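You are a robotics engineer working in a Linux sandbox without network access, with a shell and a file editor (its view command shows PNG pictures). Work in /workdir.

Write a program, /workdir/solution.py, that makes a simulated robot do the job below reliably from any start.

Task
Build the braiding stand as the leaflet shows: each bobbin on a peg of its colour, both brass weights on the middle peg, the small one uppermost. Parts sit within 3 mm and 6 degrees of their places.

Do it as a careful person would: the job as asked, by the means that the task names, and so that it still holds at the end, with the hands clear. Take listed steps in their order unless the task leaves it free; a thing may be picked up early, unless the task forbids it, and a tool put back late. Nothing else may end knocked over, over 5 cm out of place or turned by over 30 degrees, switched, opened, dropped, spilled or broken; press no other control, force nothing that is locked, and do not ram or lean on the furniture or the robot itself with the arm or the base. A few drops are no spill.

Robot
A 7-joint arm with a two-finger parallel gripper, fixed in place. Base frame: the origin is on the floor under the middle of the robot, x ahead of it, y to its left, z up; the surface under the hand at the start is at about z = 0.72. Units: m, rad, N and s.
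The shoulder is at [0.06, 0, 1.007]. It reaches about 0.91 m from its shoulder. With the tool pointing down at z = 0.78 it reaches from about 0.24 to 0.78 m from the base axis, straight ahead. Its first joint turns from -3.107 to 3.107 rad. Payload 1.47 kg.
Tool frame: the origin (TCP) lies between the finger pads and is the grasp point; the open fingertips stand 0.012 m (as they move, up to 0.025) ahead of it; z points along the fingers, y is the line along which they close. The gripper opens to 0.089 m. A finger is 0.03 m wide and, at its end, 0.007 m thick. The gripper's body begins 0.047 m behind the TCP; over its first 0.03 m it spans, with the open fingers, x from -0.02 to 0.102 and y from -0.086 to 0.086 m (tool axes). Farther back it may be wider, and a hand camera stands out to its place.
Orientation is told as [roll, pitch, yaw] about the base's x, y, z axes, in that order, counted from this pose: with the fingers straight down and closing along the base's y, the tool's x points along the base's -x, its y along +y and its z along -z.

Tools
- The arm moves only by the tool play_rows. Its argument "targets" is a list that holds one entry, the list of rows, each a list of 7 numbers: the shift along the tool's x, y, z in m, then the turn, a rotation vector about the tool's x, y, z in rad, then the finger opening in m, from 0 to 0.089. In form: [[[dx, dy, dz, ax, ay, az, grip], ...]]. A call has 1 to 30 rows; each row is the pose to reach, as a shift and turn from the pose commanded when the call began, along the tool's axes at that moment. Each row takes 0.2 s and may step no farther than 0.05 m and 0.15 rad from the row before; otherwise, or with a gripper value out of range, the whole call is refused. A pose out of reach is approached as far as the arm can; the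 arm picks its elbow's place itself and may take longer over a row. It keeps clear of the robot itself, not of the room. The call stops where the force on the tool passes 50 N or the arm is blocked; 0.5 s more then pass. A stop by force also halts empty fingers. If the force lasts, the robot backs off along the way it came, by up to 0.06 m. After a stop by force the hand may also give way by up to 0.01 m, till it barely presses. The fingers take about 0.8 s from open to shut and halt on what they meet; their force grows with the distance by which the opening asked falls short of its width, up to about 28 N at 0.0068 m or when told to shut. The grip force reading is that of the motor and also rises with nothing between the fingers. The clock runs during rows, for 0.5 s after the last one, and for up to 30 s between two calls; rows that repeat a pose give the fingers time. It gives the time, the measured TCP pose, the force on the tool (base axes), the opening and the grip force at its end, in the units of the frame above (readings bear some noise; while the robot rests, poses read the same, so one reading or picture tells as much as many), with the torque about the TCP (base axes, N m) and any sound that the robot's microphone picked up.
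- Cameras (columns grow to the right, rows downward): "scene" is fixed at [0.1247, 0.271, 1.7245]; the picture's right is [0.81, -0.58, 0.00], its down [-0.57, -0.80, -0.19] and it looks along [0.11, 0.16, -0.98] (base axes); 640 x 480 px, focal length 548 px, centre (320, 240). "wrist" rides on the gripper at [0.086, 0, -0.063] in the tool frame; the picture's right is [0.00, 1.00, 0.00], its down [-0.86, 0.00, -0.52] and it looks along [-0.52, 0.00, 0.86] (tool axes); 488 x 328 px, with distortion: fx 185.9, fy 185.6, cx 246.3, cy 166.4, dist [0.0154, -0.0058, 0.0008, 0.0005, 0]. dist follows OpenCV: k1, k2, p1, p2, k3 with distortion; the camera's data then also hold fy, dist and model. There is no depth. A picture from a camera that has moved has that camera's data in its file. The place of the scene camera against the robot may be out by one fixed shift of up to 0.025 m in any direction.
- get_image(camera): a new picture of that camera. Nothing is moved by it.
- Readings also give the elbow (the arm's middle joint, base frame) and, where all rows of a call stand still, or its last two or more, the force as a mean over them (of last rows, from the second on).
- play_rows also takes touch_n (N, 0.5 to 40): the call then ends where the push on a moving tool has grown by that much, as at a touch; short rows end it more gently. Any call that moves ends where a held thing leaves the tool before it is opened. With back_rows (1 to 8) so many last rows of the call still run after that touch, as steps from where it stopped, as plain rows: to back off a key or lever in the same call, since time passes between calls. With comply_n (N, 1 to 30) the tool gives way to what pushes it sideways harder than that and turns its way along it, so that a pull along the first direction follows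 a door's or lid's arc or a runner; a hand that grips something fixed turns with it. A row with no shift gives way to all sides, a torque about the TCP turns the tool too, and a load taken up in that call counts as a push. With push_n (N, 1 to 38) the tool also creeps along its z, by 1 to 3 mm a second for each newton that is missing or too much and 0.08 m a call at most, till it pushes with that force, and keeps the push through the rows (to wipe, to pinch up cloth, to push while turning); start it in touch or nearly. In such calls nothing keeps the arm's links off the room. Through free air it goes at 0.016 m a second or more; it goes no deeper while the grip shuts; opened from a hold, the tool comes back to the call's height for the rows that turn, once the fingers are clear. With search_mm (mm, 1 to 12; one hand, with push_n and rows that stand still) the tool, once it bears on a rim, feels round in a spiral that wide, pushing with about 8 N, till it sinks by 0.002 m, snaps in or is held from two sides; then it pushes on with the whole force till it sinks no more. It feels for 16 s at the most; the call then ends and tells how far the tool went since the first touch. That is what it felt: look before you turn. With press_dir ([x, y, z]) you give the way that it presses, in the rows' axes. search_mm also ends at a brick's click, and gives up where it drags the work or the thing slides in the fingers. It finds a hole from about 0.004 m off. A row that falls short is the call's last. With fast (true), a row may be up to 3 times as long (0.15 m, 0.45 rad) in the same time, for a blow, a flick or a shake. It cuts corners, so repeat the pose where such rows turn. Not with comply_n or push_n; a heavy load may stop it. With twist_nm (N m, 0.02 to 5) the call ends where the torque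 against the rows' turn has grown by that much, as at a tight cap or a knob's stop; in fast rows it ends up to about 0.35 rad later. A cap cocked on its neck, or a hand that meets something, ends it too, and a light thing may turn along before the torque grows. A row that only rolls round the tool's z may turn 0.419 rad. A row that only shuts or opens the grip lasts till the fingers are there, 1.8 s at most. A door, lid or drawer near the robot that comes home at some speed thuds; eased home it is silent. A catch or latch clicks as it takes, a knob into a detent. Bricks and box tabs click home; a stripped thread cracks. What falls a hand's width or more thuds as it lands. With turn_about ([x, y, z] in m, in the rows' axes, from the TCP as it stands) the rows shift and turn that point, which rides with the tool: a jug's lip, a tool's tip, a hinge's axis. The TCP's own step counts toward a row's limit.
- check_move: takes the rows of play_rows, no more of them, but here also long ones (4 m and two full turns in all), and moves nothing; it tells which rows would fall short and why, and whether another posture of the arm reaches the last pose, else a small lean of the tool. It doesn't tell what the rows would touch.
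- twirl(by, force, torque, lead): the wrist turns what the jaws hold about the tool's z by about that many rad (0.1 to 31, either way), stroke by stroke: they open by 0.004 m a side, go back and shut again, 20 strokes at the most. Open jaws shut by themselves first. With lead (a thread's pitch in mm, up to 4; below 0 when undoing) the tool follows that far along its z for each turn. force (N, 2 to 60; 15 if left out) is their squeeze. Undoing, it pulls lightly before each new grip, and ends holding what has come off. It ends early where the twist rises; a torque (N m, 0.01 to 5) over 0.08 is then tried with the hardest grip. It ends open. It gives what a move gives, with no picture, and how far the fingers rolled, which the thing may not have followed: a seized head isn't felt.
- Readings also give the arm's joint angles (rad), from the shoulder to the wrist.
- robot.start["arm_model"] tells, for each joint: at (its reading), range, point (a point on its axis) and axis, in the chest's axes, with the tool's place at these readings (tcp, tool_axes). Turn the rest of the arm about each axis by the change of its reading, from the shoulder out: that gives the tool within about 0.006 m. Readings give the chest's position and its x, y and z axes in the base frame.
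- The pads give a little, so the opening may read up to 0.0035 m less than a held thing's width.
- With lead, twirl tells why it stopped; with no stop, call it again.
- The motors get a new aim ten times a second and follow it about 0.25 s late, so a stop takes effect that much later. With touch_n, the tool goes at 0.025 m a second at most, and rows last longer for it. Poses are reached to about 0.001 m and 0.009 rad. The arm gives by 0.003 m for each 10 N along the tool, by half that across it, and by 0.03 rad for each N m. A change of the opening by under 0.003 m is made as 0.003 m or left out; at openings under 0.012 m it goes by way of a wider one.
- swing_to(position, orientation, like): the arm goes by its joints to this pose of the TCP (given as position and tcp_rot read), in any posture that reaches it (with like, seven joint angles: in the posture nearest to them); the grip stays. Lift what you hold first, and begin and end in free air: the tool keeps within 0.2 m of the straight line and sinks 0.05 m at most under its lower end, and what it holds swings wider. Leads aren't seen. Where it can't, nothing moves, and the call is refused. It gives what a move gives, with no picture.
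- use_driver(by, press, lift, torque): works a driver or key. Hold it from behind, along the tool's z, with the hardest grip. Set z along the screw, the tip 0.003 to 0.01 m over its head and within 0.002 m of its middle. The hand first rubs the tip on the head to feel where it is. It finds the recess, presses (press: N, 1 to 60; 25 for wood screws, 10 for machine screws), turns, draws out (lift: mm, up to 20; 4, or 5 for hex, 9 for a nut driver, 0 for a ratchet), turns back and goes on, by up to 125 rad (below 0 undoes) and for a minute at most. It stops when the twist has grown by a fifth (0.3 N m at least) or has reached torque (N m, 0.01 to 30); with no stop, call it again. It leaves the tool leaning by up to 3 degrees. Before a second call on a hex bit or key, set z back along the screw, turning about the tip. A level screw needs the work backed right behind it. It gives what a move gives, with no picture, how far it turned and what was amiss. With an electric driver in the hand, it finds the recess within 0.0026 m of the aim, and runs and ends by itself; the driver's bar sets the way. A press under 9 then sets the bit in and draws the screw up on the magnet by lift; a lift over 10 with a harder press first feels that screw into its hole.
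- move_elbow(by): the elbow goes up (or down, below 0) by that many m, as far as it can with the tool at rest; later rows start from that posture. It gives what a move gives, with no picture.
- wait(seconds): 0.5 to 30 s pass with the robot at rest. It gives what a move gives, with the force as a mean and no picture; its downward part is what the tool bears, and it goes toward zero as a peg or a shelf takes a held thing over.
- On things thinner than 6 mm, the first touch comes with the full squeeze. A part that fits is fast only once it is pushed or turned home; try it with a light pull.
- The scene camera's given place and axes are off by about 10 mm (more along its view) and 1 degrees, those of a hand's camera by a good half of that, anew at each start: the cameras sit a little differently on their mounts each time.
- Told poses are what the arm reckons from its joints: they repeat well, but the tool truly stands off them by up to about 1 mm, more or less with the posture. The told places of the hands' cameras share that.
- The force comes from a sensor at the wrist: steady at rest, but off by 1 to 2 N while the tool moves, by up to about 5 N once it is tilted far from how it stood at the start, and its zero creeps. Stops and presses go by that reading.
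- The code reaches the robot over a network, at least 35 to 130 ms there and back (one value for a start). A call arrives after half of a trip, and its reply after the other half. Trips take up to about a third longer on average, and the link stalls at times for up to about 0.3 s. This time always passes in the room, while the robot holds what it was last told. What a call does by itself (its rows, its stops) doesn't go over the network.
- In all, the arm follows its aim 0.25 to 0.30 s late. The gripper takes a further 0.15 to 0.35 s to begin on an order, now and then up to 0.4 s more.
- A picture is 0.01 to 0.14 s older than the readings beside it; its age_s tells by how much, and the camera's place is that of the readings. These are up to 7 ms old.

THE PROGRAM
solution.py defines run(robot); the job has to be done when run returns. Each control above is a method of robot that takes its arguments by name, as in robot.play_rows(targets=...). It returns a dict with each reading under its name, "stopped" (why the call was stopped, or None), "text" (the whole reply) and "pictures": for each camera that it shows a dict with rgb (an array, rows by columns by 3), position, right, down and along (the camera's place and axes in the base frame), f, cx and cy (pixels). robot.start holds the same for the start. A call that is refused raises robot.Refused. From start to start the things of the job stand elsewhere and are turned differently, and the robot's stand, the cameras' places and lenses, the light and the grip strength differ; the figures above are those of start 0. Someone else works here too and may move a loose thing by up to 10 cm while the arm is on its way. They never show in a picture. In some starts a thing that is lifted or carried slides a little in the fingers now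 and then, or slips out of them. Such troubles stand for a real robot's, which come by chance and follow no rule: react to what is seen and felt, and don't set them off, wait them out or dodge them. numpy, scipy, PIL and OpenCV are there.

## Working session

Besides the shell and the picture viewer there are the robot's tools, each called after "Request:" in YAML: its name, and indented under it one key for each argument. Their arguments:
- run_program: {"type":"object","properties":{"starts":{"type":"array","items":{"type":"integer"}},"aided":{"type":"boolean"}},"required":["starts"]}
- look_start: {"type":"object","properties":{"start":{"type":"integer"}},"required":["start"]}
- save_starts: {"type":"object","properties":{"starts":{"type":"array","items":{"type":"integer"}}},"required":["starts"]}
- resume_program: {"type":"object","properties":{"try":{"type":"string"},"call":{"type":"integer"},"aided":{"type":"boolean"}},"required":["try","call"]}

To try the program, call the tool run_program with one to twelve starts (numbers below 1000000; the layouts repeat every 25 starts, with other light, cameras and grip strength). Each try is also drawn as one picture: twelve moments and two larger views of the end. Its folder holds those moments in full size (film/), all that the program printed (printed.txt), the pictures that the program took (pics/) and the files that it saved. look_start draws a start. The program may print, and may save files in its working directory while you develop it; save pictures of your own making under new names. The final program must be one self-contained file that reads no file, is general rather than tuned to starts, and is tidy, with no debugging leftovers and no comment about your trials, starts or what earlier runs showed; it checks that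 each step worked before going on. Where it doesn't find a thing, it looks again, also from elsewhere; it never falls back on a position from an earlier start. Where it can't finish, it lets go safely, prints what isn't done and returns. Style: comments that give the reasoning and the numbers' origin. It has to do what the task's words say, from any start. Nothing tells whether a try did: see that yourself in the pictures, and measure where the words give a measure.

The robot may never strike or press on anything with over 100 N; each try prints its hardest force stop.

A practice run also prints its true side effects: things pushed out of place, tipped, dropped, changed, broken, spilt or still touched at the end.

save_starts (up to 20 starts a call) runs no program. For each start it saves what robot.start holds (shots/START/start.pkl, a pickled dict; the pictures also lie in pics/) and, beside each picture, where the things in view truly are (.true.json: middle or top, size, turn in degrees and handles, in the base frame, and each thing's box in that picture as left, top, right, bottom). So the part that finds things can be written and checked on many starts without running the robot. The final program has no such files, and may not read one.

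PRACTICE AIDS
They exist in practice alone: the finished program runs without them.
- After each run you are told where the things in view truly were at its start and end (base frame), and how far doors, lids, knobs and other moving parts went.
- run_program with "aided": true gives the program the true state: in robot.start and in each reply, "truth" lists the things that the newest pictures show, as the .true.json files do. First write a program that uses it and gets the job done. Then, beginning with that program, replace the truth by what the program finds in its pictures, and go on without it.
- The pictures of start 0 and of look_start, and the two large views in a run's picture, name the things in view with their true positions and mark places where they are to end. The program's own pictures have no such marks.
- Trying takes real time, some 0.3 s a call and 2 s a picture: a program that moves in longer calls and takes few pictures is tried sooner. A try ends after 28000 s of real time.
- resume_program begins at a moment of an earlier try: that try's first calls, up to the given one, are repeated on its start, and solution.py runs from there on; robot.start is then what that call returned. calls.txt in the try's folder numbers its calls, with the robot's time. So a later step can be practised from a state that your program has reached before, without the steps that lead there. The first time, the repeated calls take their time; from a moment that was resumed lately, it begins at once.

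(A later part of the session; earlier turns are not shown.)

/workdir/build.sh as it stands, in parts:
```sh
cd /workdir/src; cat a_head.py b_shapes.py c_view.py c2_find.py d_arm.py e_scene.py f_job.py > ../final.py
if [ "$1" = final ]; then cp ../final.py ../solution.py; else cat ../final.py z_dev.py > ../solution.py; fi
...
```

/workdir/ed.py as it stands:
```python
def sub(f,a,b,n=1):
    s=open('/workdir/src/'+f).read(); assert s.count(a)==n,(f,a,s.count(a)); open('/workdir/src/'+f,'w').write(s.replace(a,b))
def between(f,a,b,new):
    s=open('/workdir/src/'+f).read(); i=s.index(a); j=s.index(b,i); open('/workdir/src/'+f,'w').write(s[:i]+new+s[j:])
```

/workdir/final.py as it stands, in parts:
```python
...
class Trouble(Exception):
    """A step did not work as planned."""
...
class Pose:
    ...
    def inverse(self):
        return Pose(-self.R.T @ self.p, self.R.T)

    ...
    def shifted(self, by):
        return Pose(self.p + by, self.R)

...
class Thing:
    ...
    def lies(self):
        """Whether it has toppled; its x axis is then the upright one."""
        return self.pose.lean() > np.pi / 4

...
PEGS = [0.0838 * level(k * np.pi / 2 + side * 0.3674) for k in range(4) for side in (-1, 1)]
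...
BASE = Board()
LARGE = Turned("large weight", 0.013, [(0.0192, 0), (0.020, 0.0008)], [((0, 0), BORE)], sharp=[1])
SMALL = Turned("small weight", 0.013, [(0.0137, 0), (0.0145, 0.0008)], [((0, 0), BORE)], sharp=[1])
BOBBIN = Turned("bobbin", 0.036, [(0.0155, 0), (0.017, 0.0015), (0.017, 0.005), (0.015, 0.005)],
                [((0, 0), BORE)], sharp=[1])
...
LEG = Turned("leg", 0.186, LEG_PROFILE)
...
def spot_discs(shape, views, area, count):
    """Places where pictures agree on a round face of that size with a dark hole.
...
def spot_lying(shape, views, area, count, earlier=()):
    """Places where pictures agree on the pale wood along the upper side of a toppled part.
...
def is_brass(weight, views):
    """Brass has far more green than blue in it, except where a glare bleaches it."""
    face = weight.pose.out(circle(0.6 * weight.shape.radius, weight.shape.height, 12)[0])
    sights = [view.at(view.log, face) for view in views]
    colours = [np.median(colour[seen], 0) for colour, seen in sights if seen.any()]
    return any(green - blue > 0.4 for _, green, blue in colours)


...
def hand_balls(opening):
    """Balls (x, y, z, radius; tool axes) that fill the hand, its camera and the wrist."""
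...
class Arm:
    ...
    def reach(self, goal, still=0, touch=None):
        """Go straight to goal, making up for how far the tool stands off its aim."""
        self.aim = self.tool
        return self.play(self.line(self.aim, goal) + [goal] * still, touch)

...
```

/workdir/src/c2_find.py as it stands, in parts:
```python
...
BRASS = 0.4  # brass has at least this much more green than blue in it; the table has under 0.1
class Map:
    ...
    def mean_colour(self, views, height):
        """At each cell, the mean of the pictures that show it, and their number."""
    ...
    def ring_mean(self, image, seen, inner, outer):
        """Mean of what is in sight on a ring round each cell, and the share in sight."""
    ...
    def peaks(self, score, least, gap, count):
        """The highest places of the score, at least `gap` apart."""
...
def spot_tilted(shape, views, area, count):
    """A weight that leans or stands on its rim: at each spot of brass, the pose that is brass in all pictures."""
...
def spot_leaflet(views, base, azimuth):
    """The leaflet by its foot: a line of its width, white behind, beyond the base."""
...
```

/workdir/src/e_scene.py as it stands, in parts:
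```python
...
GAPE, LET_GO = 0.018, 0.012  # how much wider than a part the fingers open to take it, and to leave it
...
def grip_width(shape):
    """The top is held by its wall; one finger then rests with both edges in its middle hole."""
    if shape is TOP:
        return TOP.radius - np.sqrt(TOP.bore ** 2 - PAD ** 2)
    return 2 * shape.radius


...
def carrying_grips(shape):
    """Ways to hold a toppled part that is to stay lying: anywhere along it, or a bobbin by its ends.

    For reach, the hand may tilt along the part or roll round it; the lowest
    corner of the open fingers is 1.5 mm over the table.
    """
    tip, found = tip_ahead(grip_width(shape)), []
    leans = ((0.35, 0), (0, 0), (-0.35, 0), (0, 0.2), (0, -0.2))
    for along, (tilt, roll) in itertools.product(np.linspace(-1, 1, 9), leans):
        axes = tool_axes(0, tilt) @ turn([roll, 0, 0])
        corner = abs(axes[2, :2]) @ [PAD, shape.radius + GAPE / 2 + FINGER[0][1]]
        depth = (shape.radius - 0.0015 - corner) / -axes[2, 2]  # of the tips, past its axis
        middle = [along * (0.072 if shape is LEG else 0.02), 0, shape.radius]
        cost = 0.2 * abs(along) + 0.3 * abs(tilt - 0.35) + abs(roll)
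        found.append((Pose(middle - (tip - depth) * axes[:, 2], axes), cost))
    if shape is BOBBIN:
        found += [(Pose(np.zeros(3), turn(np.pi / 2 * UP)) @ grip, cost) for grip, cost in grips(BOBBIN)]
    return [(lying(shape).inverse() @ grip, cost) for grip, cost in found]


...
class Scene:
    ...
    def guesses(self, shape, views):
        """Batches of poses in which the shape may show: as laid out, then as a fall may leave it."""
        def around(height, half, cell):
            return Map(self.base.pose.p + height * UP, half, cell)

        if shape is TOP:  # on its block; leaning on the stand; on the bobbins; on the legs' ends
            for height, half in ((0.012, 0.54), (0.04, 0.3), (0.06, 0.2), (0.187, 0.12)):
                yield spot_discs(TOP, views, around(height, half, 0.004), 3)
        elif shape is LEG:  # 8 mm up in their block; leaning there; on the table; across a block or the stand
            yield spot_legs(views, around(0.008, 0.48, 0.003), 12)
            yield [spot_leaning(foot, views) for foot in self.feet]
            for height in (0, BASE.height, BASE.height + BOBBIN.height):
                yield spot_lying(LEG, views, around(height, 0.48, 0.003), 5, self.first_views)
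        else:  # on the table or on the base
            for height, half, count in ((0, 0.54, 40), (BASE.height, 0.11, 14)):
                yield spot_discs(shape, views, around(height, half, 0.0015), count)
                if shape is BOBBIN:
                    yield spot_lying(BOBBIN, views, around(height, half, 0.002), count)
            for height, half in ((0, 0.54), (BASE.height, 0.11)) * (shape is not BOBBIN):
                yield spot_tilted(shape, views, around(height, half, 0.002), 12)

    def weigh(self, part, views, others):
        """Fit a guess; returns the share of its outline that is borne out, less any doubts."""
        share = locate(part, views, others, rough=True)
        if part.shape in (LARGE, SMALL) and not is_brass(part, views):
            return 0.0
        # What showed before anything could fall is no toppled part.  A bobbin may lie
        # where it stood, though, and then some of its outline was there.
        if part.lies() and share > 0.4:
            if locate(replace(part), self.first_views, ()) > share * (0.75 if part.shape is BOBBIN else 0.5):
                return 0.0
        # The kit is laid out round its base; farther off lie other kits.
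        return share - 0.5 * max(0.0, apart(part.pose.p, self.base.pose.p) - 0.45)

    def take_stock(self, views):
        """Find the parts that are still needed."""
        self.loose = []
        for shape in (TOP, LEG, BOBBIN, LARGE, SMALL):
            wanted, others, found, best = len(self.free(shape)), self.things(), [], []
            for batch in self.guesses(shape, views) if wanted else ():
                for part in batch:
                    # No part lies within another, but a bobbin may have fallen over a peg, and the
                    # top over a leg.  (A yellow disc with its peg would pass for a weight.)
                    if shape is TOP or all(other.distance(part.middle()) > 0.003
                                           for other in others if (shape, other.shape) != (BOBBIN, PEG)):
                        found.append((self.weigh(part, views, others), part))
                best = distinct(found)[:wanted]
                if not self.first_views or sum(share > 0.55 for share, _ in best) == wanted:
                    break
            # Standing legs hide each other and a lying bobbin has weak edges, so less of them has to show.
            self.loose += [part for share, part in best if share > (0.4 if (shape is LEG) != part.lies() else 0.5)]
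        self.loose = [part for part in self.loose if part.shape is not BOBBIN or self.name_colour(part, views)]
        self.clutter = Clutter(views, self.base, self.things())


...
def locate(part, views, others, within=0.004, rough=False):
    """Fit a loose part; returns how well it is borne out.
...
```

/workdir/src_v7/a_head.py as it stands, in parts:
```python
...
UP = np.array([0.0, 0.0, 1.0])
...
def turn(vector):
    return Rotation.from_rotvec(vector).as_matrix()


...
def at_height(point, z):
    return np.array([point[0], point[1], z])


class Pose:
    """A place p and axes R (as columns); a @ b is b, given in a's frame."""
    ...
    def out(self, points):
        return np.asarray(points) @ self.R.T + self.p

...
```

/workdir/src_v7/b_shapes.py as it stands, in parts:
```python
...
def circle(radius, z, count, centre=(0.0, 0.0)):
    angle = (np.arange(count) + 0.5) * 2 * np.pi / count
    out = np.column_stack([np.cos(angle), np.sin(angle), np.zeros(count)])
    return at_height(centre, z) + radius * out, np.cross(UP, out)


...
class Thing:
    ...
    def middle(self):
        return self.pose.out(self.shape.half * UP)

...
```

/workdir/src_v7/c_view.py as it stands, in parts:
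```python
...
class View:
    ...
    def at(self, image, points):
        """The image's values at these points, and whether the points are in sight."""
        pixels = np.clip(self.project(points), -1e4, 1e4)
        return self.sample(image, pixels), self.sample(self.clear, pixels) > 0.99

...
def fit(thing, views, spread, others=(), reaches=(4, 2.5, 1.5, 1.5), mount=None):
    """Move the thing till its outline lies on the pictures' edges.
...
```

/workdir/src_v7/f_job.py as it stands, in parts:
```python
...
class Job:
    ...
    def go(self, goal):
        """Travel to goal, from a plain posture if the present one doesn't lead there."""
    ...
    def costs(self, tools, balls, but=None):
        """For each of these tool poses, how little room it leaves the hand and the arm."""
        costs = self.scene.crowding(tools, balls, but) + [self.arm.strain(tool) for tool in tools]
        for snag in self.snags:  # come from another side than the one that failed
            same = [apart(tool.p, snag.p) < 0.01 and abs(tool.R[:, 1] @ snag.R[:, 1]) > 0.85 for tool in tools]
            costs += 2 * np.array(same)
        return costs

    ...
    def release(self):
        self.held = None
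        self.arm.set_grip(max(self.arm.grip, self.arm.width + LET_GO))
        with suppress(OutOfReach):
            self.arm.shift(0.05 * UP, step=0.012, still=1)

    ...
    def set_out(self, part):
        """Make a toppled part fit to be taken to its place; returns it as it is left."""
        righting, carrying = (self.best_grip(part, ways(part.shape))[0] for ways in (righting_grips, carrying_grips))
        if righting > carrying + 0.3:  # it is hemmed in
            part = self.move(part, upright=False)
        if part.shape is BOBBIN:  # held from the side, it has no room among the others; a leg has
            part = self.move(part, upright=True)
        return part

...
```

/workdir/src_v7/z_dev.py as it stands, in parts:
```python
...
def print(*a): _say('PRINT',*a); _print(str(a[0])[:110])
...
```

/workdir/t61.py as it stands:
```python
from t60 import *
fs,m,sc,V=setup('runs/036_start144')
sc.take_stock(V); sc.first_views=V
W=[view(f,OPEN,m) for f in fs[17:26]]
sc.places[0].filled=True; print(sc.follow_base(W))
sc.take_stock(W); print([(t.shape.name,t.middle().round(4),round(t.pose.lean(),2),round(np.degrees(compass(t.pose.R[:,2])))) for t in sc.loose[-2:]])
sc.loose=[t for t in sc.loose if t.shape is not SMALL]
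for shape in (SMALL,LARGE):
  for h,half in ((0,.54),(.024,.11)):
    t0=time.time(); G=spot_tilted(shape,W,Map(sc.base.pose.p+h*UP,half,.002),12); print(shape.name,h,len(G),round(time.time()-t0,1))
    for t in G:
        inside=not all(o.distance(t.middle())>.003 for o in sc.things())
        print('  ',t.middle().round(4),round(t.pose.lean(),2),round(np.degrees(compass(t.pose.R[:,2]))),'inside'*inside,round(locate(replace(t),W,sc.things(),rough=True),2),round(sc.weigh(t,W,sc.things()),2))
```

```bash
cd /workdir && cat > e1.py <<'E'
from ed import *
between('c2_find.py','def spot_tilted(','def spot_leaflet(','''def spot_tilted(shape, views, area, count):
    """A weight that leans or stands on its rim: at each spot of brass, the pose whose outline fits best."""
    colour, sights = area.mean_colour(views, 0.8 * shape.radius)
    core, round_it = (area.ring_mean(colour[..., 1] - colour[..., 2], sights > 1, *radii)[0]
                      for radii in ((0, 0.006), (shape.radius + 0.002, shape.radius + 0.007)))
    body = np.vstack([circle(shape.radius - 0.002, z, 12)[0] for z in (0.002, shape.height - 0.002)])

    def resting(point, axes):
        height = shape.radius * np.hypot(*axes[:2, 2]) + shape.half[2] * abs(axes[2, 2])
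        return Pose(at_height(point, area.floor + height), axes) @ Pose(-shape.half * UP)

    def attempt(point, lean):
        """It starts from the turn at which the pictures show most brass on its body."""
        poses = [resting(point, turn(yaw * UP) @ turn([0, lean, 0])) for yaw in np.arange(0, 2 * np.pi, 0.2)]
        points = np.array([pose.out(body) for pose in poses])
        brass = sum((warmth.clip(0, 0.2) * seen).sum(1) for warmth, seen in (v.at(v.warmth, points) for v in views))
        part = Thing(shape, poses[brass.argmax()], pivot=shape.half * UP)
        fit(part, views, [0.003 * np.cos(lean), 0.003, 0.003 * np.sin(lean), 0.1, 0.1 * (lean < 1.5), 0])
        part.pose = resting(part.middle(), part.pose.R)
        return fit(part, views, [0.0005] * 3 + [0] * 3, reaches=(1.5,)), part

    return [max((attempt(point, lean) for lean in np.radians(range(15, 91, 15))), key=lambda pair: pair[0])[1]
            for point in area.peaks(core - round_it, BRASS, 0.03, count)]


''')
E
python e1.py; python t61.py
```

```text
0.9352159468438538
[('bobbin', array([ 0.5977, -0.1722,  0.738 ]), 0.0, 129), ('small weight', array([0.3679, 0.133 , 0.7349]), 1.55, -133)]
small weight 0 7 2.0
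   [ 0.4004 -0.5539  0.729 ] 0.2 -119  0.5 0.46
   [0.368  0.133  0.7349] 1.55 -135  0.78 0.78
   [ 0.5159 -0.5558  0.7357] 1.0 -95  0.4 0.0
   [ 0.6186 -0.3285  0.7288] 0.06 -77 inside 0.63 0.63
   [ 0.4375 -0.0971  0.7333] 1.57 157 inside 0.66 0.0
   [ 0.4224 -0.1798  0.7287] 0.15 22 inside 0.63 0.63
   [ 0.4843 -0.0296  0.7369] 1.15 135 inside 0.0 0.0
small weight 0.024 3 1.0
   [ 0.4749 -0.0222  0.7591] 0.74 145 inside 0.23 0.23
   [ 0.4593 -0.109   0.7596] 1.32 -64  0.38 0.38
   [ 0.5173 -0.1079  0.7591] 1.16 -64  0.32 0.32
large weight 0 10 3.1
   [ 0.4005 -0.5493  0.7336] 0.45 -111  0.44 0.4
   [0.3716 0.1282 0.7368] 1.52 -136  0.56 0.0
   [ 0.4785 -0.0251  0.732 ] 0.2 179 inside 0.0 0.0
   [ 0.5128 -0.5512  0.7358] 0.52 81  0.34 0.0
   [ 0.447  -0.1044  0.7316] 0.12 34 inside 0.0 0.0
   [ 0.6179 -0.3269  0.7403] 1.15 -3 inside 0.36 0.36
   [ 0.5088 -0.1046  0.733 ] 0.16 89 inside 0.76 0.76
   [ 0.4285 -0.1794  0.7379] 0.74 -111 inside 0.33 0.33
   [0.4103 0.3186 0.7407] 1.15 58 inside 0.39 0.0
   [0.2732 0.0061 0.74  ] 1.54 140 inside 0.4 0.0
large weight 0.024 3 1.0
   [ 0.4787 -0.025   0.7504] 0.1 176 inside 0.83 0.83
   [ 0.4496 -0.1015  0.7548] 0.37 -80 inside 0.44 0.44
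   [ 0.5089 -0.1016  0.7556] 0.34 -69 inside 0.36 0.36
```

```bash
cd /workdir && cat > e1.py <<'E'
from ed import *
between('e_scene.py','''        else:  # on the table or on the base''','''    def weigh(''','''        else:  # on the table or on the base
            floors = ((0, 0.54, 40), (BASE.height, 0.11, 14))
            for height, half, count in floors:
                yield spot_discs(shape, views, around(height, half, 0.0015), count)
                if shape is BOBBIN:
                    yield spot_lying(BOBBIN, views, around(height, half, 0.002), count)
            if shape is not BOBBIN:
                for height, half, _ in floors:
                    yield spot_tilted(shape, views, around(height, half, 0.002), 12)

''')
between('e_scene.py','''    def weigh(''','''        # The kit is laid out round''','''    def weigh(self, part, views, others):
        """Fit a guess; returns the share of its outline that is borne out, less any doubts."""
        share, weight = locate(part, views, others, rough=True), part.shape in (LARGE, SMALL)
        if weight and not is_brass(part, views):
            return 0.0
        # What showed before anything could fall is no toppled part.  A small one may lie
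        # where it stood, though, and then some of its outline was there.
        if share > 0.4 and (part.lies() or (weight and part.pose.lean() > 0)):
            if locate(replace(part), self.first_views, ()) > share * (0.5 if part.shape is LEG else 0.75):
                return 0.0
''')
sub('e_scene.py','''            self.loose += [part for share, part in best if share > (0.4 if (shape is LEG) != part.lies() else 0.5)]''',
'''            self.loose += [part for share, part in best
                           if share > (0.4 if shape is (BOBBIN if part.lies() else LEG) else 0.5)]''')
sub('e_scene.py','''(0.072 if shape is LEG else 0.02), 0''','''(0.072 if shape is LEG else 1.1 * shape.half[2]), 0''')
sub('f_job.py','''        if part.shape is BOBBIN:  # held from the side, it has no room among the others; a leg has''','''        if part.shape is not LEG:  # held from the side, only a leg has room on the stand''')
E
python e1.py; python t61.py | head -3
cat > src/z_rim.py <<'E'

# ---- dev: leave weights in awkward poses
PATIENCE=6
_rng=np.random.default_rng(); _done=set()
_put=Job.put
def _put3(s,place):
    a,sc=s.arm,s.scene; n=sum(p.filled for p in sc.places)
    if n>=2: return _put(s,place)
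    if n in _done:
        _put(s,place)
        if n==1:
            for p in sc.places: p.filled=True
        return
    _done.add(n); sh=place.shape; b=sc.base.pose; mode=_rng.choice(['rim','rim','edge','edge','peg'])
    cands=[]
    if mode=='rim':
        for v in sc.vacated:
            for k in range(24): cands.append(Pose(v+(sh.radius+.004)*UP,turn(k*np.pi/12*UP)@turn([0,np.pi/2-.04,0]))@Pose(-sh.half*UP))
    elif mode=='edge':
        lean=_rng.uniform(.9,1.3); h=sh.radius*np.sin(lean)+.0065*np.cos(lean)
        for k in range(4):
            for y in (-.06,0,.06):
                E=b@Pose([0,0,0],turn(k*np.pi/2*UP)); cands.append(E@Pose([.102+sh.radius*np.cos(lean)+.0065*np.sin(lean)-.001*(sh is LARGE),y,h+.004],turn([0,lean,0]))@Pose(-sh.half*UP))
    else:
        for at in PEGS: cands.append(b@Pose(at*(1-.7*sh.radius/.0838)+(.024+.0215+.003)*UP))
    tools=[c@Pose([0,0,0],turn(k*np.pi/6*UP))@s.held.pose.inverse() for c in cands for k in range(12)]
    cost=s.costs(tools,hand_balls(grip_width(sh)+LET_GO))+_rng.uniform(0,.2,len(tools)); t=tools[cost.argmin()]
    print('INJECT %s %s cost %.1f'%(sh.name,mode,cost.min()))
    if mode=='rim' or cost.min()>3:   # the hand can't lie flat: drop it tilted instead
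        while s.costs([t],hand_balls(grip_width(sh)+LET_GO))[0]>3 and t.p[2]<.8: t=t.shifted(.004*UP)
    s.go(t.shifted(.05*UP)); a.reach(t,touch=5); s.release(); raise Trouble('INJECTED')
Job.put=_put3
E
sh build.sh; cat src/z_rim.py >> solution.py; awk 'length>118' final.py
```

```text
0.9352159468438538
[('bobbin', array([ 0.5977, -0.1722,  0.738 ]), 0.0, 129), ('small weight', array([0.3679, 0.133 , 0.7349]), 1.55, -133)]
small weight 0 7 2.4
```

Request:
run_program:
  starts: [1,2,3,4,5,6,7,8]
  aided: true

```text
start 1: the program ran to its end; ended at 375 s after 160 calls; force stops 0; side effects: none; picture: runs/037_start1/film.png
truly, at the start (base frame, m): braiding stand base middle [0.392, 0.357, 0.747], turned -45.0 degrees; large counterweight middle [0.194, 0.31, 0.726], turned -118.0 degrees; small counterweight middle [0.489, 0.097, 0.726], turned 156.0 degrees; red braiding bobbin middle [0.708, 0.266, 0.738], turned -159.0 degrees; red braiding bobbin middle [0.364, 0.182, 0.738], turned 73.0 degrees; yellow braiding bobbin middle [0.682, 0.193, 0.738], turned 16.0 degrees; yellow braiding bobbin middle [0.503, -0.003, 0.738], turned 128.0 degrees; blue braiding bobbin middle [0.47, 0.039, 0.738], turned -35.0 degrees; blue braiding bobbin middle [0.601, 0.328, 0.738], turned 73.0 degrees; green braiding bobbin middle [0.37, 0.065, 0.738], turned -24.0 degrees; green braiding bobbin middle [0.576, 0.147, 0.738], turned -87.0 degrees; braiding stand leg middle [0.248, 0.572, 0.821], turned -45.0 degrees; braiding stand leg middle [0.29, 0.615, 0.821], turned -45.0 degrees; braiding stand leg middle [0.296, 0.524, 0.821], turned -45.0 degrees; braiding stand leg middle [0.338, 0.567, 0.821], turned -45.0 degrees; braiding stand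 top middle [0.104, 0.437, 0.74], turned 166.0 degrees
truly, at the end (base frame, m): braiding stand base middle [0.392, 0.357, 0.747], turned -45.0 degrees; large counterweight middle [0.392, 0.357, 0.75], turned -90.0 degrees; small counterweight middle [0.393, 0.357, 0.763], turned -30.0 degrees; red braiding bobbin middle [0.708, 0.266, 0.738], turned -159.0 degrees; red braiding bobbin middle [0.364, 0.182, 0.738], turned 73.0 degrees; yellow braiding bobbin middle [0.682, 0.193, 0.738], turned 16.0 degrees; yellow braiding bobbin middle [0.503, -0.003, 0.738], turned 128.0 degrees; blue braiding bobbin middle [0.47, 0.039, 0.738], turned -35.0 degrees; blue braiding bobbin middle [0.601, 0.328, 0.738], turned 73.0 degrees; green braiding bobbin middle [0.37, 0.065, 0.738], turned -24.0 degrees; green braiding bobbin middle [0.576, 0.147, 0.738], turned -87.0 degrees; braiding stand leg middle [0.248, 0.572, 0.821], turned -45.0 degrees; braiding stand leg middle [0.29, 0.615, 0.821], turned -45.0 degrees; braiding stand leg middle [0.296, 0.524, 0.821], turned -45.0 degrees; braiding stand leg middle [0.338, 0.567, 0.821], turned -45.0 degrees; braiding stand top middle [0.102, 0.44, 0.74], turned 167.0 degrees
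INJECT large weight rim cost 30.2
Looking again: INJECTED
INJECT small weight rim cost 29.4
Looking again: INJECTED
The stand is built.

start 2: the program ran to its end; ended at 410 s after 166 calls; force stops 0; side effects: none; picture: runs/037_start2/film.png
truly, at the start (base frame, m): braiding stand base middle [0.48, -0.017, 0.747], turned -87.0 degrees; large counterweight middle [0.316, 0.067, 0.726], turned 1.0 degrees; small counterweight middle [0.329, -0.144, 0.726], turned -129.0 degrees; red braiding bobbin middle [0.305, -0.35, 0.738], turned 127.0 degrees; red braiding bobbin middle [0.465, -0.316, 0.738], turned -72.0 degrees; yellow braiding bobbin middle [0.538, -0.231, 0.738], turned 164.0 degrees; yellow braiding bobbin middle [0.557, -0.353, 0.738], turned 60.0 degrees; blue braiding bobbin middle [0.308, -0.021, 0.738], turned 9.0 degrees; blue braiding bobbin middle [0.383, -0.29, 0.738], turned 70.0 degrees; green braiding bobbin middle [0.429, -0.197, 0.738], turned -145.0 degrees; green braiding bobbin middle [0.324, -0.228, 0.738], turned 174.0 degrees; braiding stand leg middle [0.476, 0.249, 0.821], turned -80.0 degrees; braiding stand leg middle [0.535, 0.259, 0.821], turned -80.0 degrees; braiding stand leg middle [0.487, 0.182, 0.821], turned -80.0 degrees; braiding stand leg middle [0.547, 0.192, 0.821], turned -80.0 degrees; braiding stand top middle [0.289, 0.252, 0.741], turned 16.0 degrees
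truly, at the end (base frame, m): braiding stand base middle [0.48, -0.017, 0.747], turned -87.0 degrees; large counterweight middle [0.48, -0.017, 0.75], turned -32.0 degrees; small counterweight middle [0.481, -0.017, 0.763], turned -115.0 degrees; red braiding bobbin middle [0.305, -0.35, 0.738], turned 127.0 degrees; red braiding bobbin middle [0.465, -0.316, 0.738], turned -72.0 degrees; yellow braiding bobbin middle [0.538, -0.231, 0.738], turned 164.0 degrees; yellow braiding bobbin middle [0.557, -0.353, 0.738], turned 60.0 degrees; blue braiding bobbin middle [0.309, -0.014, 0.738], turned 8.0 degrees; blue braiding bobbin middle [0.383, -0.29, 0.738], turned 70.0 degrees; green braiding bobbin middle [0.429, -0.197, 0.738], turned -145.0 degrees; green braiding bobbin middle [0.324, -0.228, 0.738], turned 174.0 degrees; braiding stand leg middle [0.476, 0.249, 0.821], turned -80.0 degrees; braiding stand leg middle [0.535, 0.259, 0.821], turned -80.0 degrees; braiding stand leg middle [0.487, 0.182, 0.821], turned -80.0 degrees; braiding stand leg middle [0.547, 0.192, 0.821], turned -80.0 degrees; braiding stand top middle [0.289, 0.252, 0.741], turned 16.0 degrees
INJECT large weight edge cost 0.3
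Looking again: INJECTED
Looking again: stopped in row 4: the held thing left the tool
INJECT small weight peg cost 0.2
Looking again: INJECTED
The stand is built.

start 3: the program ran to its end; ended at 796 s after 276 calls; force stops 0; side effects: none; picture: runs/037_start3/film.png
truly, at the start (base frame, m): braiding stand base middle [0.518, 0.089, 0.747], turned -78.0 degrees; large counterweight middle [0.333, 0.011, 0.726], turned -100.0 degrees; small counterweight middle [0.363, -0.078, 0.726], turned -161.0 degrees; red braiding bobbin middle [0.579, -0.236, 0.738], turned 79.0 degrees; red braiding bobbin middle [0.316, 0.083, 0.738], turned 52.0 degrees; yellow braiding bobbin middle [0.528, -0.157, 0.738], turned 120.0 degrees; yellow braiding bobbin middle [0.308, -0.191, 0.738], turned 127.0 degrees; blue braiding bobbin middle [0.369, -0.177, 0.738], turned 20.0 degrees; blue braiding bobbin middle [0.533, -0.088, 0.738], turned 44.0 degrees; green braiding bobbin middle [0.405, -0.257, 0.738], turned 111.0 degrees; green braiding bobbin middle [0.459, -0.128, 0.738], turned -92.0 degrees; braiding stand leg middle [0.501, 0.322, 0.821], turned -91.0 degrees; braiding stand leg middle [0.561, 0.321, 0.821], turned -91.0 degrees; braiding stand leg middle [0.499, 0.254, 0.821], turned -91.0 degrees; braiding stand leg middle [0.559, 0.253, 0.821], turned -91.0 degrees; braiding stand top middle [0.282, 0.333, 0.742], turned 105.0 degrees
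truly, at the end (base frame, m): braiding stand base middle [0.517, 0.09, 0.747], turned -78.0 degrees; large counterweight middle [0.518, 0.089, 0.75], turned 0.0 degrees; small counterweight middle [0.518, 0.09, 0.763], turned 53.0 degrees; red braiding bobbin middle [0.579, -0.236, 0.738], turned 79.0 degrees; red braiding bobbin middle [0.316, 0.083, 0.738], turned 52.0 degrees; yellow braiding bobbin middle [0.528, -0.157, 0.738], turned 120.0 degrees; yellow braiding bobbin middle [0.308, -0.191, 0.738], turned 127.0 degrees; blue braiding bobbin middle [0.369, -0.177, 0.738], turned 20.0 degrees; blue braiding bobbin middle [0.533, -0.088, 0.738], turned 44.0 degrees; green braiding bobbin middle [0.405, -0.257, 0.738], turned 111.0 degrees; green braiding bobbin middle [0.459, -0.128, 0.738], turned -92.0 degrees; braiding stand leg middle [0.501, 0.322, 0.821], turned -91.0 degrees; braiding stand leg middle [0.561, 0.321, 0.821], turned -91.0 degrees; braiding stand leg middle [0.499, 0.254, 0.821], turned -91.0 degrees; braiding stand leg middle [0.559, 0.253, 0.821], turned -91.0 degrees; braiding stand top middle [0.282, 0.333, 0.742], turned 105.0 degrees
INJECT large weight peg cost 0.1
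Looking again: INJECTED
Looking again: no large weight is in sight
Looking again: no large weight is in sight
Looking again: the fingers met something beside the large weight
INJECT small weight edge cost 8.3
Looking again: INJECTED
The stand is built.

start 4: the program ran to its end; ended at 901 s after 269 calls; force stops 0; side effects: braid small on the floor; picture: runs/037_start4/film.png
truly, at the start (base frame, m): braiding stand base middle [0.355, 0.419, 0.747], turned -48.0 degrees; large counterweight middle [0.164, 0.401, 0.726], turned 64.0 degrees; small counterweight middle [0.211, 0.347, 0.726], turned -37.0 degrees; red braiding bobbin middle [0.568, 0.342, 0.738], turned 118.0 degrees; red braiding bobbin middle [0.538, 0.5, 0.738], turned -45.0 degrees; yellow braiding bobbin middle [0.71, 0.379, 0.738], turned -152.0 degrees; yellow braiding bobbin middle [0.453, 0.255, 0.738], turned 163.0 degrees; blue braiding bobbin middle [0.598, 0.233, 0.738], turned 113.0 degrees; blue braiding bobbin middle [0.418, 0.562, 0.738], turned 112.0 degrees; green braiding bobbin middle [0.524, 0.117, 0.738], turned 113.0 degrees; green braiding bobbin middle [0.498, 0.192, 0.738], turned -152.0 degrees; braiding stand leg middle [0.242, 0.662, 0.821], turned -55.0 degrees; braiding stand leg middle [0.291, 0.696, 0.821], turned -55.0 degrees; braiding stand leg middle [0.28, 0.606, 0.821], turned -55.0 degrees; braiding stand leg middle [0.33, 0.64, 0.821], turned -55.0 degrees; braiding stand top middle [0.123, 0.568, 0.738], turned -41.0 degrees
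truly, at the end (base frame, m): braiding stand base middle [0.355, 0.419, 0.747], turned -48.0 degrees; large counterweight middle [0.356, 0.42, 0.75], turned -166.0 degrees; red braiding bobbin middle [0.568, 0.342, 0.738], turned 118.0 degrees; red braiding bobbin middle [0.538, 0.5, 0.738], turned -45.0 degrees; yellow braiding bobbin middle [0.71, 0.379, 0.738], turned -152.0 degrees; yellow braiding bobbin middle [0.453, 0.255, 0.738], turned 163.0 degrees; blue braiding bobbin middle [0.598, 0.233, 0.738], turned 113.0 degrees; blue braiding bobbin middle [0.418, 0.562, 0.738], turned 112.0 degrees; green braiding bobbin middle [0.524, 0.117, 0.738], turned 113.0 degrees; green braiding bobbin middle [0.498, 0.192, 0.738], turned -152.0 degrees; braiding stand leg middle [0.242, 0.662, 0.821], turned -55.0 degrees; braiding stand leg middle [0.291, 0.696, 0.821], turned -55.0 degrees; braiding stand leg middle [0.28, 0.606, 0.821], turned -55.0 degrees; braiding stand leg middle [0.33, 0.64, 0.821], turned -55.0 degrees; braiding stand top middle [0.123, 0.568, 0.738], turned -41.0 degrees; swift knob middle [-0.106, 0.714, 0.729], turned -45.0 degrees
INJECT large weight edge cost 0.4
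Looking again: INJECTED
INJECT small weight rim cost 29.9
Looking again: INJECTED
Looking again: no small weight is in sight
Looking again: no small weight is in sight
Looking again: no small weight is in sight
Looking again: no small weight is in sight
Looking again: no small weight is in sight
Not fitted: 1 x small weight, 8 x bobbin, 4 x leg, 1 x top

start 5: the program ran to its end; ended at 373 s after 153 calls; force stops 0; side effects: none; picture: runs/037_start5/film.png
truly, at the start (base frame, m): braiding stand base middle [0.359, 0.414, 0.747], turned 59.0 degrees; large counterweight middle [0.187, 0.313, 0.726], turned -84.0 degrees; small counterweight middle [0.265, 0.19, 0.726], turned 50.0 degrees; red braiding bobbin middle [0.474, 0.153, 0.738], turned 163.0 degrees; red braiding bobbin middle [0.656, 0.295, 0.738], turned -43.0 degrees; yellow braiding bobbin middle [0.527, 0.27, 0.738], turned 159.0 degrees; yellow braiding bobbin middle [0.305, 0.225, 0.738], turned 71.0 degrees; blue braiding bobbin middle [0.259, 0.277, 0.738], turned 148.0 degrees; blue braiding bobbin middle [0.475, 0.038, 0.738], turned 4.0 degrees; green braiding bobbin middle [0.569, 0.167, 0.738], turned -159.0 degrees; green braiding bobbin middle [0.426, 0.112, 0.738], turned 113.0 degrees; braiding stand leg middle [0.205, 0.619, 0.821], turned -39.0 degrees; braiding stand leg middle [0.243, 0.666, 0.821], turned -39.0 degrees; braiding stand leg middle [0.258, 0.577, 0.821], turned -39.0 degrees; braiding stand leg middle [0.296, 0.623, 0.821], turned -39.0 degrees; braiding stand top middle [0.106, 0.526, 0.74], turned -138.0 degrees
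truly, at the end (base frame, m): braiding stand base middle [0.359, 0.414, 0.747], turned 59.0 degrees; large counterweight middle [0.359, 0.414, 0.75], turned 10.0 degrees; small counterweight middle [0.36, 0.414, 0.763], turned -106.0 degrees; red braiding bobbin middle [0.656, 0.295, 0.738], turned -43.0 degrees; yellow braiding bobbin middle [0.527, 0.27, 0.738], turned 159.0 degrees; yellow braiding bobbin middle [0.305, 0.225, 0.738], turned 71.0 degrees; blue braiding bobbin middle [0.259, 0.277, 0.738], turned 148.0 degrees; blue braiding bobbin middle [0.475, 0.038, 0.738], turned 4.0 degrees; green braiding bobbin middle [0.426, 0.112, 0.738], turned 113.0 degrees; braiding stand leg middle [0.205, 0.619, 0.821], turned -39.0 degrees; braiding stand leg middle [0.243, 0.666, 0.821], turned -39.0 degrees; braiding stand leg middle [0.258, 0.577, 0.821], turned -39.0 degrees; braiding stand leg middle [0.296, 0.623, 0.821], turned -39.0 degrees; braiding stand top middle [0.106, 0.526, 0.74], turned -138.0 degrees; rest block middle [0.178, 0.516, 0.727], turned -56.0 degrees; leg block middle [0.251, 0.621, 0.733], turned -39.0 degrees
Looking again: the large weight is not where it was
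INJECT large weight edge cost 0.4
Looking again: INJECTED
INJECT small weight peg cost 0.2
Looking again: INJECTED
The stand is built.

start 6: the program ran to its end; ended at 350 s after 146 calls; force stops 0; side effects: none; picture: runs/037_start6/film.png
truly, at the start (base frame, m): braiding stand base middle [0.419, 0.435, 0.747], turned -133.0 degrees; large counterweight middle [0.413, 0.155, 0.726], turned 146.0 degrees; small counterweight middle [0.251, 0.375, 0.726], turned -122.0 degrees; red braiding bobbin middle [0.63, 0.228, 0.738], turned 166.0 degrees; red braiding bobbin middle [0.5, 0.163, 0.738], turned 81.0 degrees; yellow braiding bobbin middle [0.566, 0.255, 0.738], turned -132.0 degrees; yellow braiding bobbin middle [0.387, 0.244, 0.738], turned -67.0 degrees; blue braiding bobbin middle [0.517, 0.307, 0.738], turned 34.0 degrees; blue braiding bobbin middle [0.686, 0.158, 0.738], turned -130.0 degrees; green braiding bobbin middle [0.604, 0.41, 0.738], turned 115.0 degrees; green braiding bobbin middle [0.449, 0.102, 0.738], turned -155.0 degrees; braiding stand leg middle [0.269, 0.624, 0.821], turned -40.0 degrees; braiding stand leg middle [0.308, 0.671, 0.821], turned -40.0 degrees; braiding stand leg middle [0.322, 0.581, 0.821], turned -40.0 degrees; braiding stand leg middle [0.36, 0.627, 0.821], turned -40.0 degrees; braiding stand top middle [0.137, 0.504, 0.741], turned -165.0 degrees
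truly, at the end (base frame, m): braiding stand base middle [0.419, 0.435, 0.747], turned -133.0 degrees; large counterweight middle [0.419, 0.436, 0.75], turned -26.0 degrees; small counterweight middle [0.419, 0.435, 0.763], turned -57.0 degrees; red braiding bobbin middle [0.63, 0.228, 0.738], turned 166.0 degrees; red braiding bobbin middle [0.503, 0.163, 0.738], turned 82.0 degrees; yellow braiding bobbin middle [0.566, 0.255, 0.738], turned -132.0 degrees; yellow braiding bobbin middle [0.387, 0.244, 0.738], turned -67.0 degrees; blue braiding bobbin middle [0.517, 0.307, 0.738], turned 34.0 degrees; blue braiding bobbin middle [0.686, 0.158, 0.738], turned -130.0 degrees; green braiding bobbin middle [0.604, 0.41, 0.738], turned 115.0 degrees; green braiding bobbin middle [0.447, 0.101, 0.738], turned -153.0 degrees; braiding stand leg middle [0.269, 0.624, 0.821], turned -40.0 degrees; braiding stand leg middle [0.308, 0.671, 0.821], turned -40.0 degrees; braiding stand leg middle [0.322, 0.581, 0.821], turned -40.0 degrees; braiding stand leg middle [0.36, 0.627, 0.821], turned -40.0 degrees; braiding stand top middle [0.137, 0.504, 0.741], turned -165.0 degrees
INJECT large weight rim cost 28.0
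Looking again: INJECTED
INJECT small weight rim cost 28.5
Looking again: INJECTED
The stand is built.

start 7: the program ran to its end; ended at 447 s after 190 calls; force stops 0; side effects: none; picture: runs/037_start7/film.png
truly, at the start (base frame, m): braiding stand base middle [0.513, 0.191, 0.747], turned -87.0 degrees; large counterweight middle [0.336, 0.279, 0.726], turned -24.0 degrees; small counterweight middle [0.466, 0.044, 0.726], turned 9.0 degrees; red braiding bobbin middle [0.33, -0.06, 0.738], turned 137.0 degrees; red braiding bobbin middle [0.568, -0.169, 0.738], turned -80.0 degrees; yellow braiding bobbin middle [0.466, -0.077, 0.738], turned 13.0 degrees; yellow braiding bobbin middle [0.762, -0.072, 0.738], turned 157.0 degrees; blue braiding bobbin middle [0.346, 0.067, 0.738], turned 163.0 degrees; blue braiding bobbin middle [0.627, 0.007, 0.738], turned -155.0 degrees; green braiding bobbin middle [0.379, -0.167, 0.738], turned -15.0 degrees; green braiding bobbin middle [0.67, 0.199, 0.738], turned 110.0 degrees; braiding stand leg middle [0.538, 0.413, 0.821], turned -73.0 degrees; braiding stand leg middle [0.595, 0.431, 0.821], turned -73.0 degrees; braiding stand leg middle [0.558, 0.349, 0.821], turned -73.0 degrees; braiding stand leg middle [0.615, 0.366, 0.821], turned -73.0 degrees; braiding stand top middle [0.332, 0.464, 0.74], turned -167.0 degrees
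truly, at the end (base frame, m): braiding stand base middle [0.513, 0.191, 0.747], turned -87.0 degrees; large counterweight middle [0.513, 0.191, 0.75], turned 88.0 degrees; small counterweight middle [0.513, 0.191, 0.763], turned -12.0 degrees; red braiding bobbin middle [0.33, -0.06, 0.738], turned 137.0 degrees; red braiding bobbin middle [0.568, -0.169, 0.738], turned -80.0 degrees; yellow braiding bobbin middle [0.466, -0.077, 0.738], turned 13.0 degrees; yellow braiding bobbin middle [0.762, -0.072, 0.738], turned 157.0 degrees; blue braiding bobbin middle [0.346, 0.067, 0.738], turned 163.0 degrees; blue braiding bobbin middle [0.627, 0.007, 0.738], turned -155.0 degrees; green braiding bobbin middle [0.379, -0.167, 0.738], turned -15.0 degrees; green braiding bobbin middle [0.67, 0.199, 0.738], turned 110.0 degrees; braiding stand leg middle [0.538, 0.413, 0.821], turned -73.0 degrees; braiding stand leg middle [0.595, 0.431, 0.821], turned -73.0 degrees; braiding stand leg middle [0.558, 0.349, 0.821], turned -73.0 degrees; braiding stand leg middle [0.615, 0.366, 0.821], turned -73.0 degrees; braiding stand top middle [0.332, 0.464, 0.74], turned -167.0 degrees
INJECT large weight peg cost 0.1
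Looking again: INJECTED
Looking again: the fingers met something beside the large weight
INJECT small weight edge cost 1.0
Looking again: INJECTED
The stand is built.

start 8: the program ran to its end; ended at 468 s after 184 calls; force stops 0; side effects: none; picture: runs/037_start8/film.png
truly, at the start (base frame, m): braiding stand base middle [0.377, 0.361, 0.747], turned -45.0 degrees; large counterweight middle [0.222, 0.285, 0.726], turned -75.0 degrees; small counterweight middle [0.434, 0.095, 0.726], turned -39.0 degrees; red braiding bobbin middle [0.49, 0.16, 0.738], turned 43.0 degrees; red braiding bobbin middle [0.286, 0.21, 0.738], turned -95.0 degrees; yellow braiding bobbin middle [0.635, 0.273, 0.738], turned -113.0 degrees; yellow braiding bobbin middle [0.486, 0.462, 0.738], turned 7.0 degrees; blue braiding bobbin middle [0.366, 0.146, 0.738], turned 143.0 degrees; blue braiding bobbin middle [0.474, 0.256, 0.738], turned 167.0 degrees; green braiding bobbin middle [0.569, 0.228, 0.738], turned 170.0 degrees; green braiding bobbin middle [0.529, 0.303, 0.738], turned 90.0 degrees; braiding stand leg middle [0.197, 0.64, 0.821], turned -52.0 degrees; braiding stand leg middle [0.244, 0.677, 0.821], turned -52.0 degrees; braiding stand leg middle [0.239, 0.587, 0.821], turned -52.0 degrees; braiding stand leg middle [0.286, 0.624, 0.821], turned -52.0 degrees; braiding stand top middle [0.1, 0.464, 0.741], turned 145.0 degrees
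truly, at the end (base frame, m): braiding stand base middle [0.377, 0.361, 0.747], turned -45.0 degrees; large counterweight middle [0.377, 0.361, 0.75], turned -43.0 degrees; small counterweight middle [0.377, 0.361, 0.763], turned 172.0 degrees; red braiding bobbin middle [0.49, 0.16, 0.738], turned 43.0 degrees; red braiding bobbin middle [0.283, 0.208, 0.738], turned -93.0 degrees; yellow braiding bobbin middle [0.635, 0.273, 0.738], turned -113.0 degrees; yellow braiding bobbin middle [0.486, 0.462, 0.738], turned 7.0 degrees; blue braiding bobbin middle [0.366, 0.146, 0.738], turned 143.0 degrees; blue braiding bobbin middle [0.474, 0.256, 0.738], turned 167.0 degrees; green braiding bobbin middle [0.569, 0.228, 0.738], turned 170.0 degrees; green braiding bobbin middle [0.529, 0.303, 0.738], turned 90.0 degrees; braiding stand leg middle [0.197, 0.64, 0.821], turned -52.0 degrees; braiding stand leg middle [0.244, 0.677, 0.821], turned -52.0 degrees; braiding stand leg middle [0.239, 0.587, 0.821], turned -52.0 degrees; braiding stand leg middle [0.286, 0.624, 0.821], turned -52.0 degrees; braiding stand top middle [0.1, 0.464, 0.741], turned 145.0 degrees
INJECT large weight rim cost 33.6
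Looking again: INJECTED
Looking again: the fingers met something beside the large weight
Looking again: the fingers met something beside the large weight
INJECT small weight edge cost 1.0
Looking again: INJECTED
The stand is built.
```

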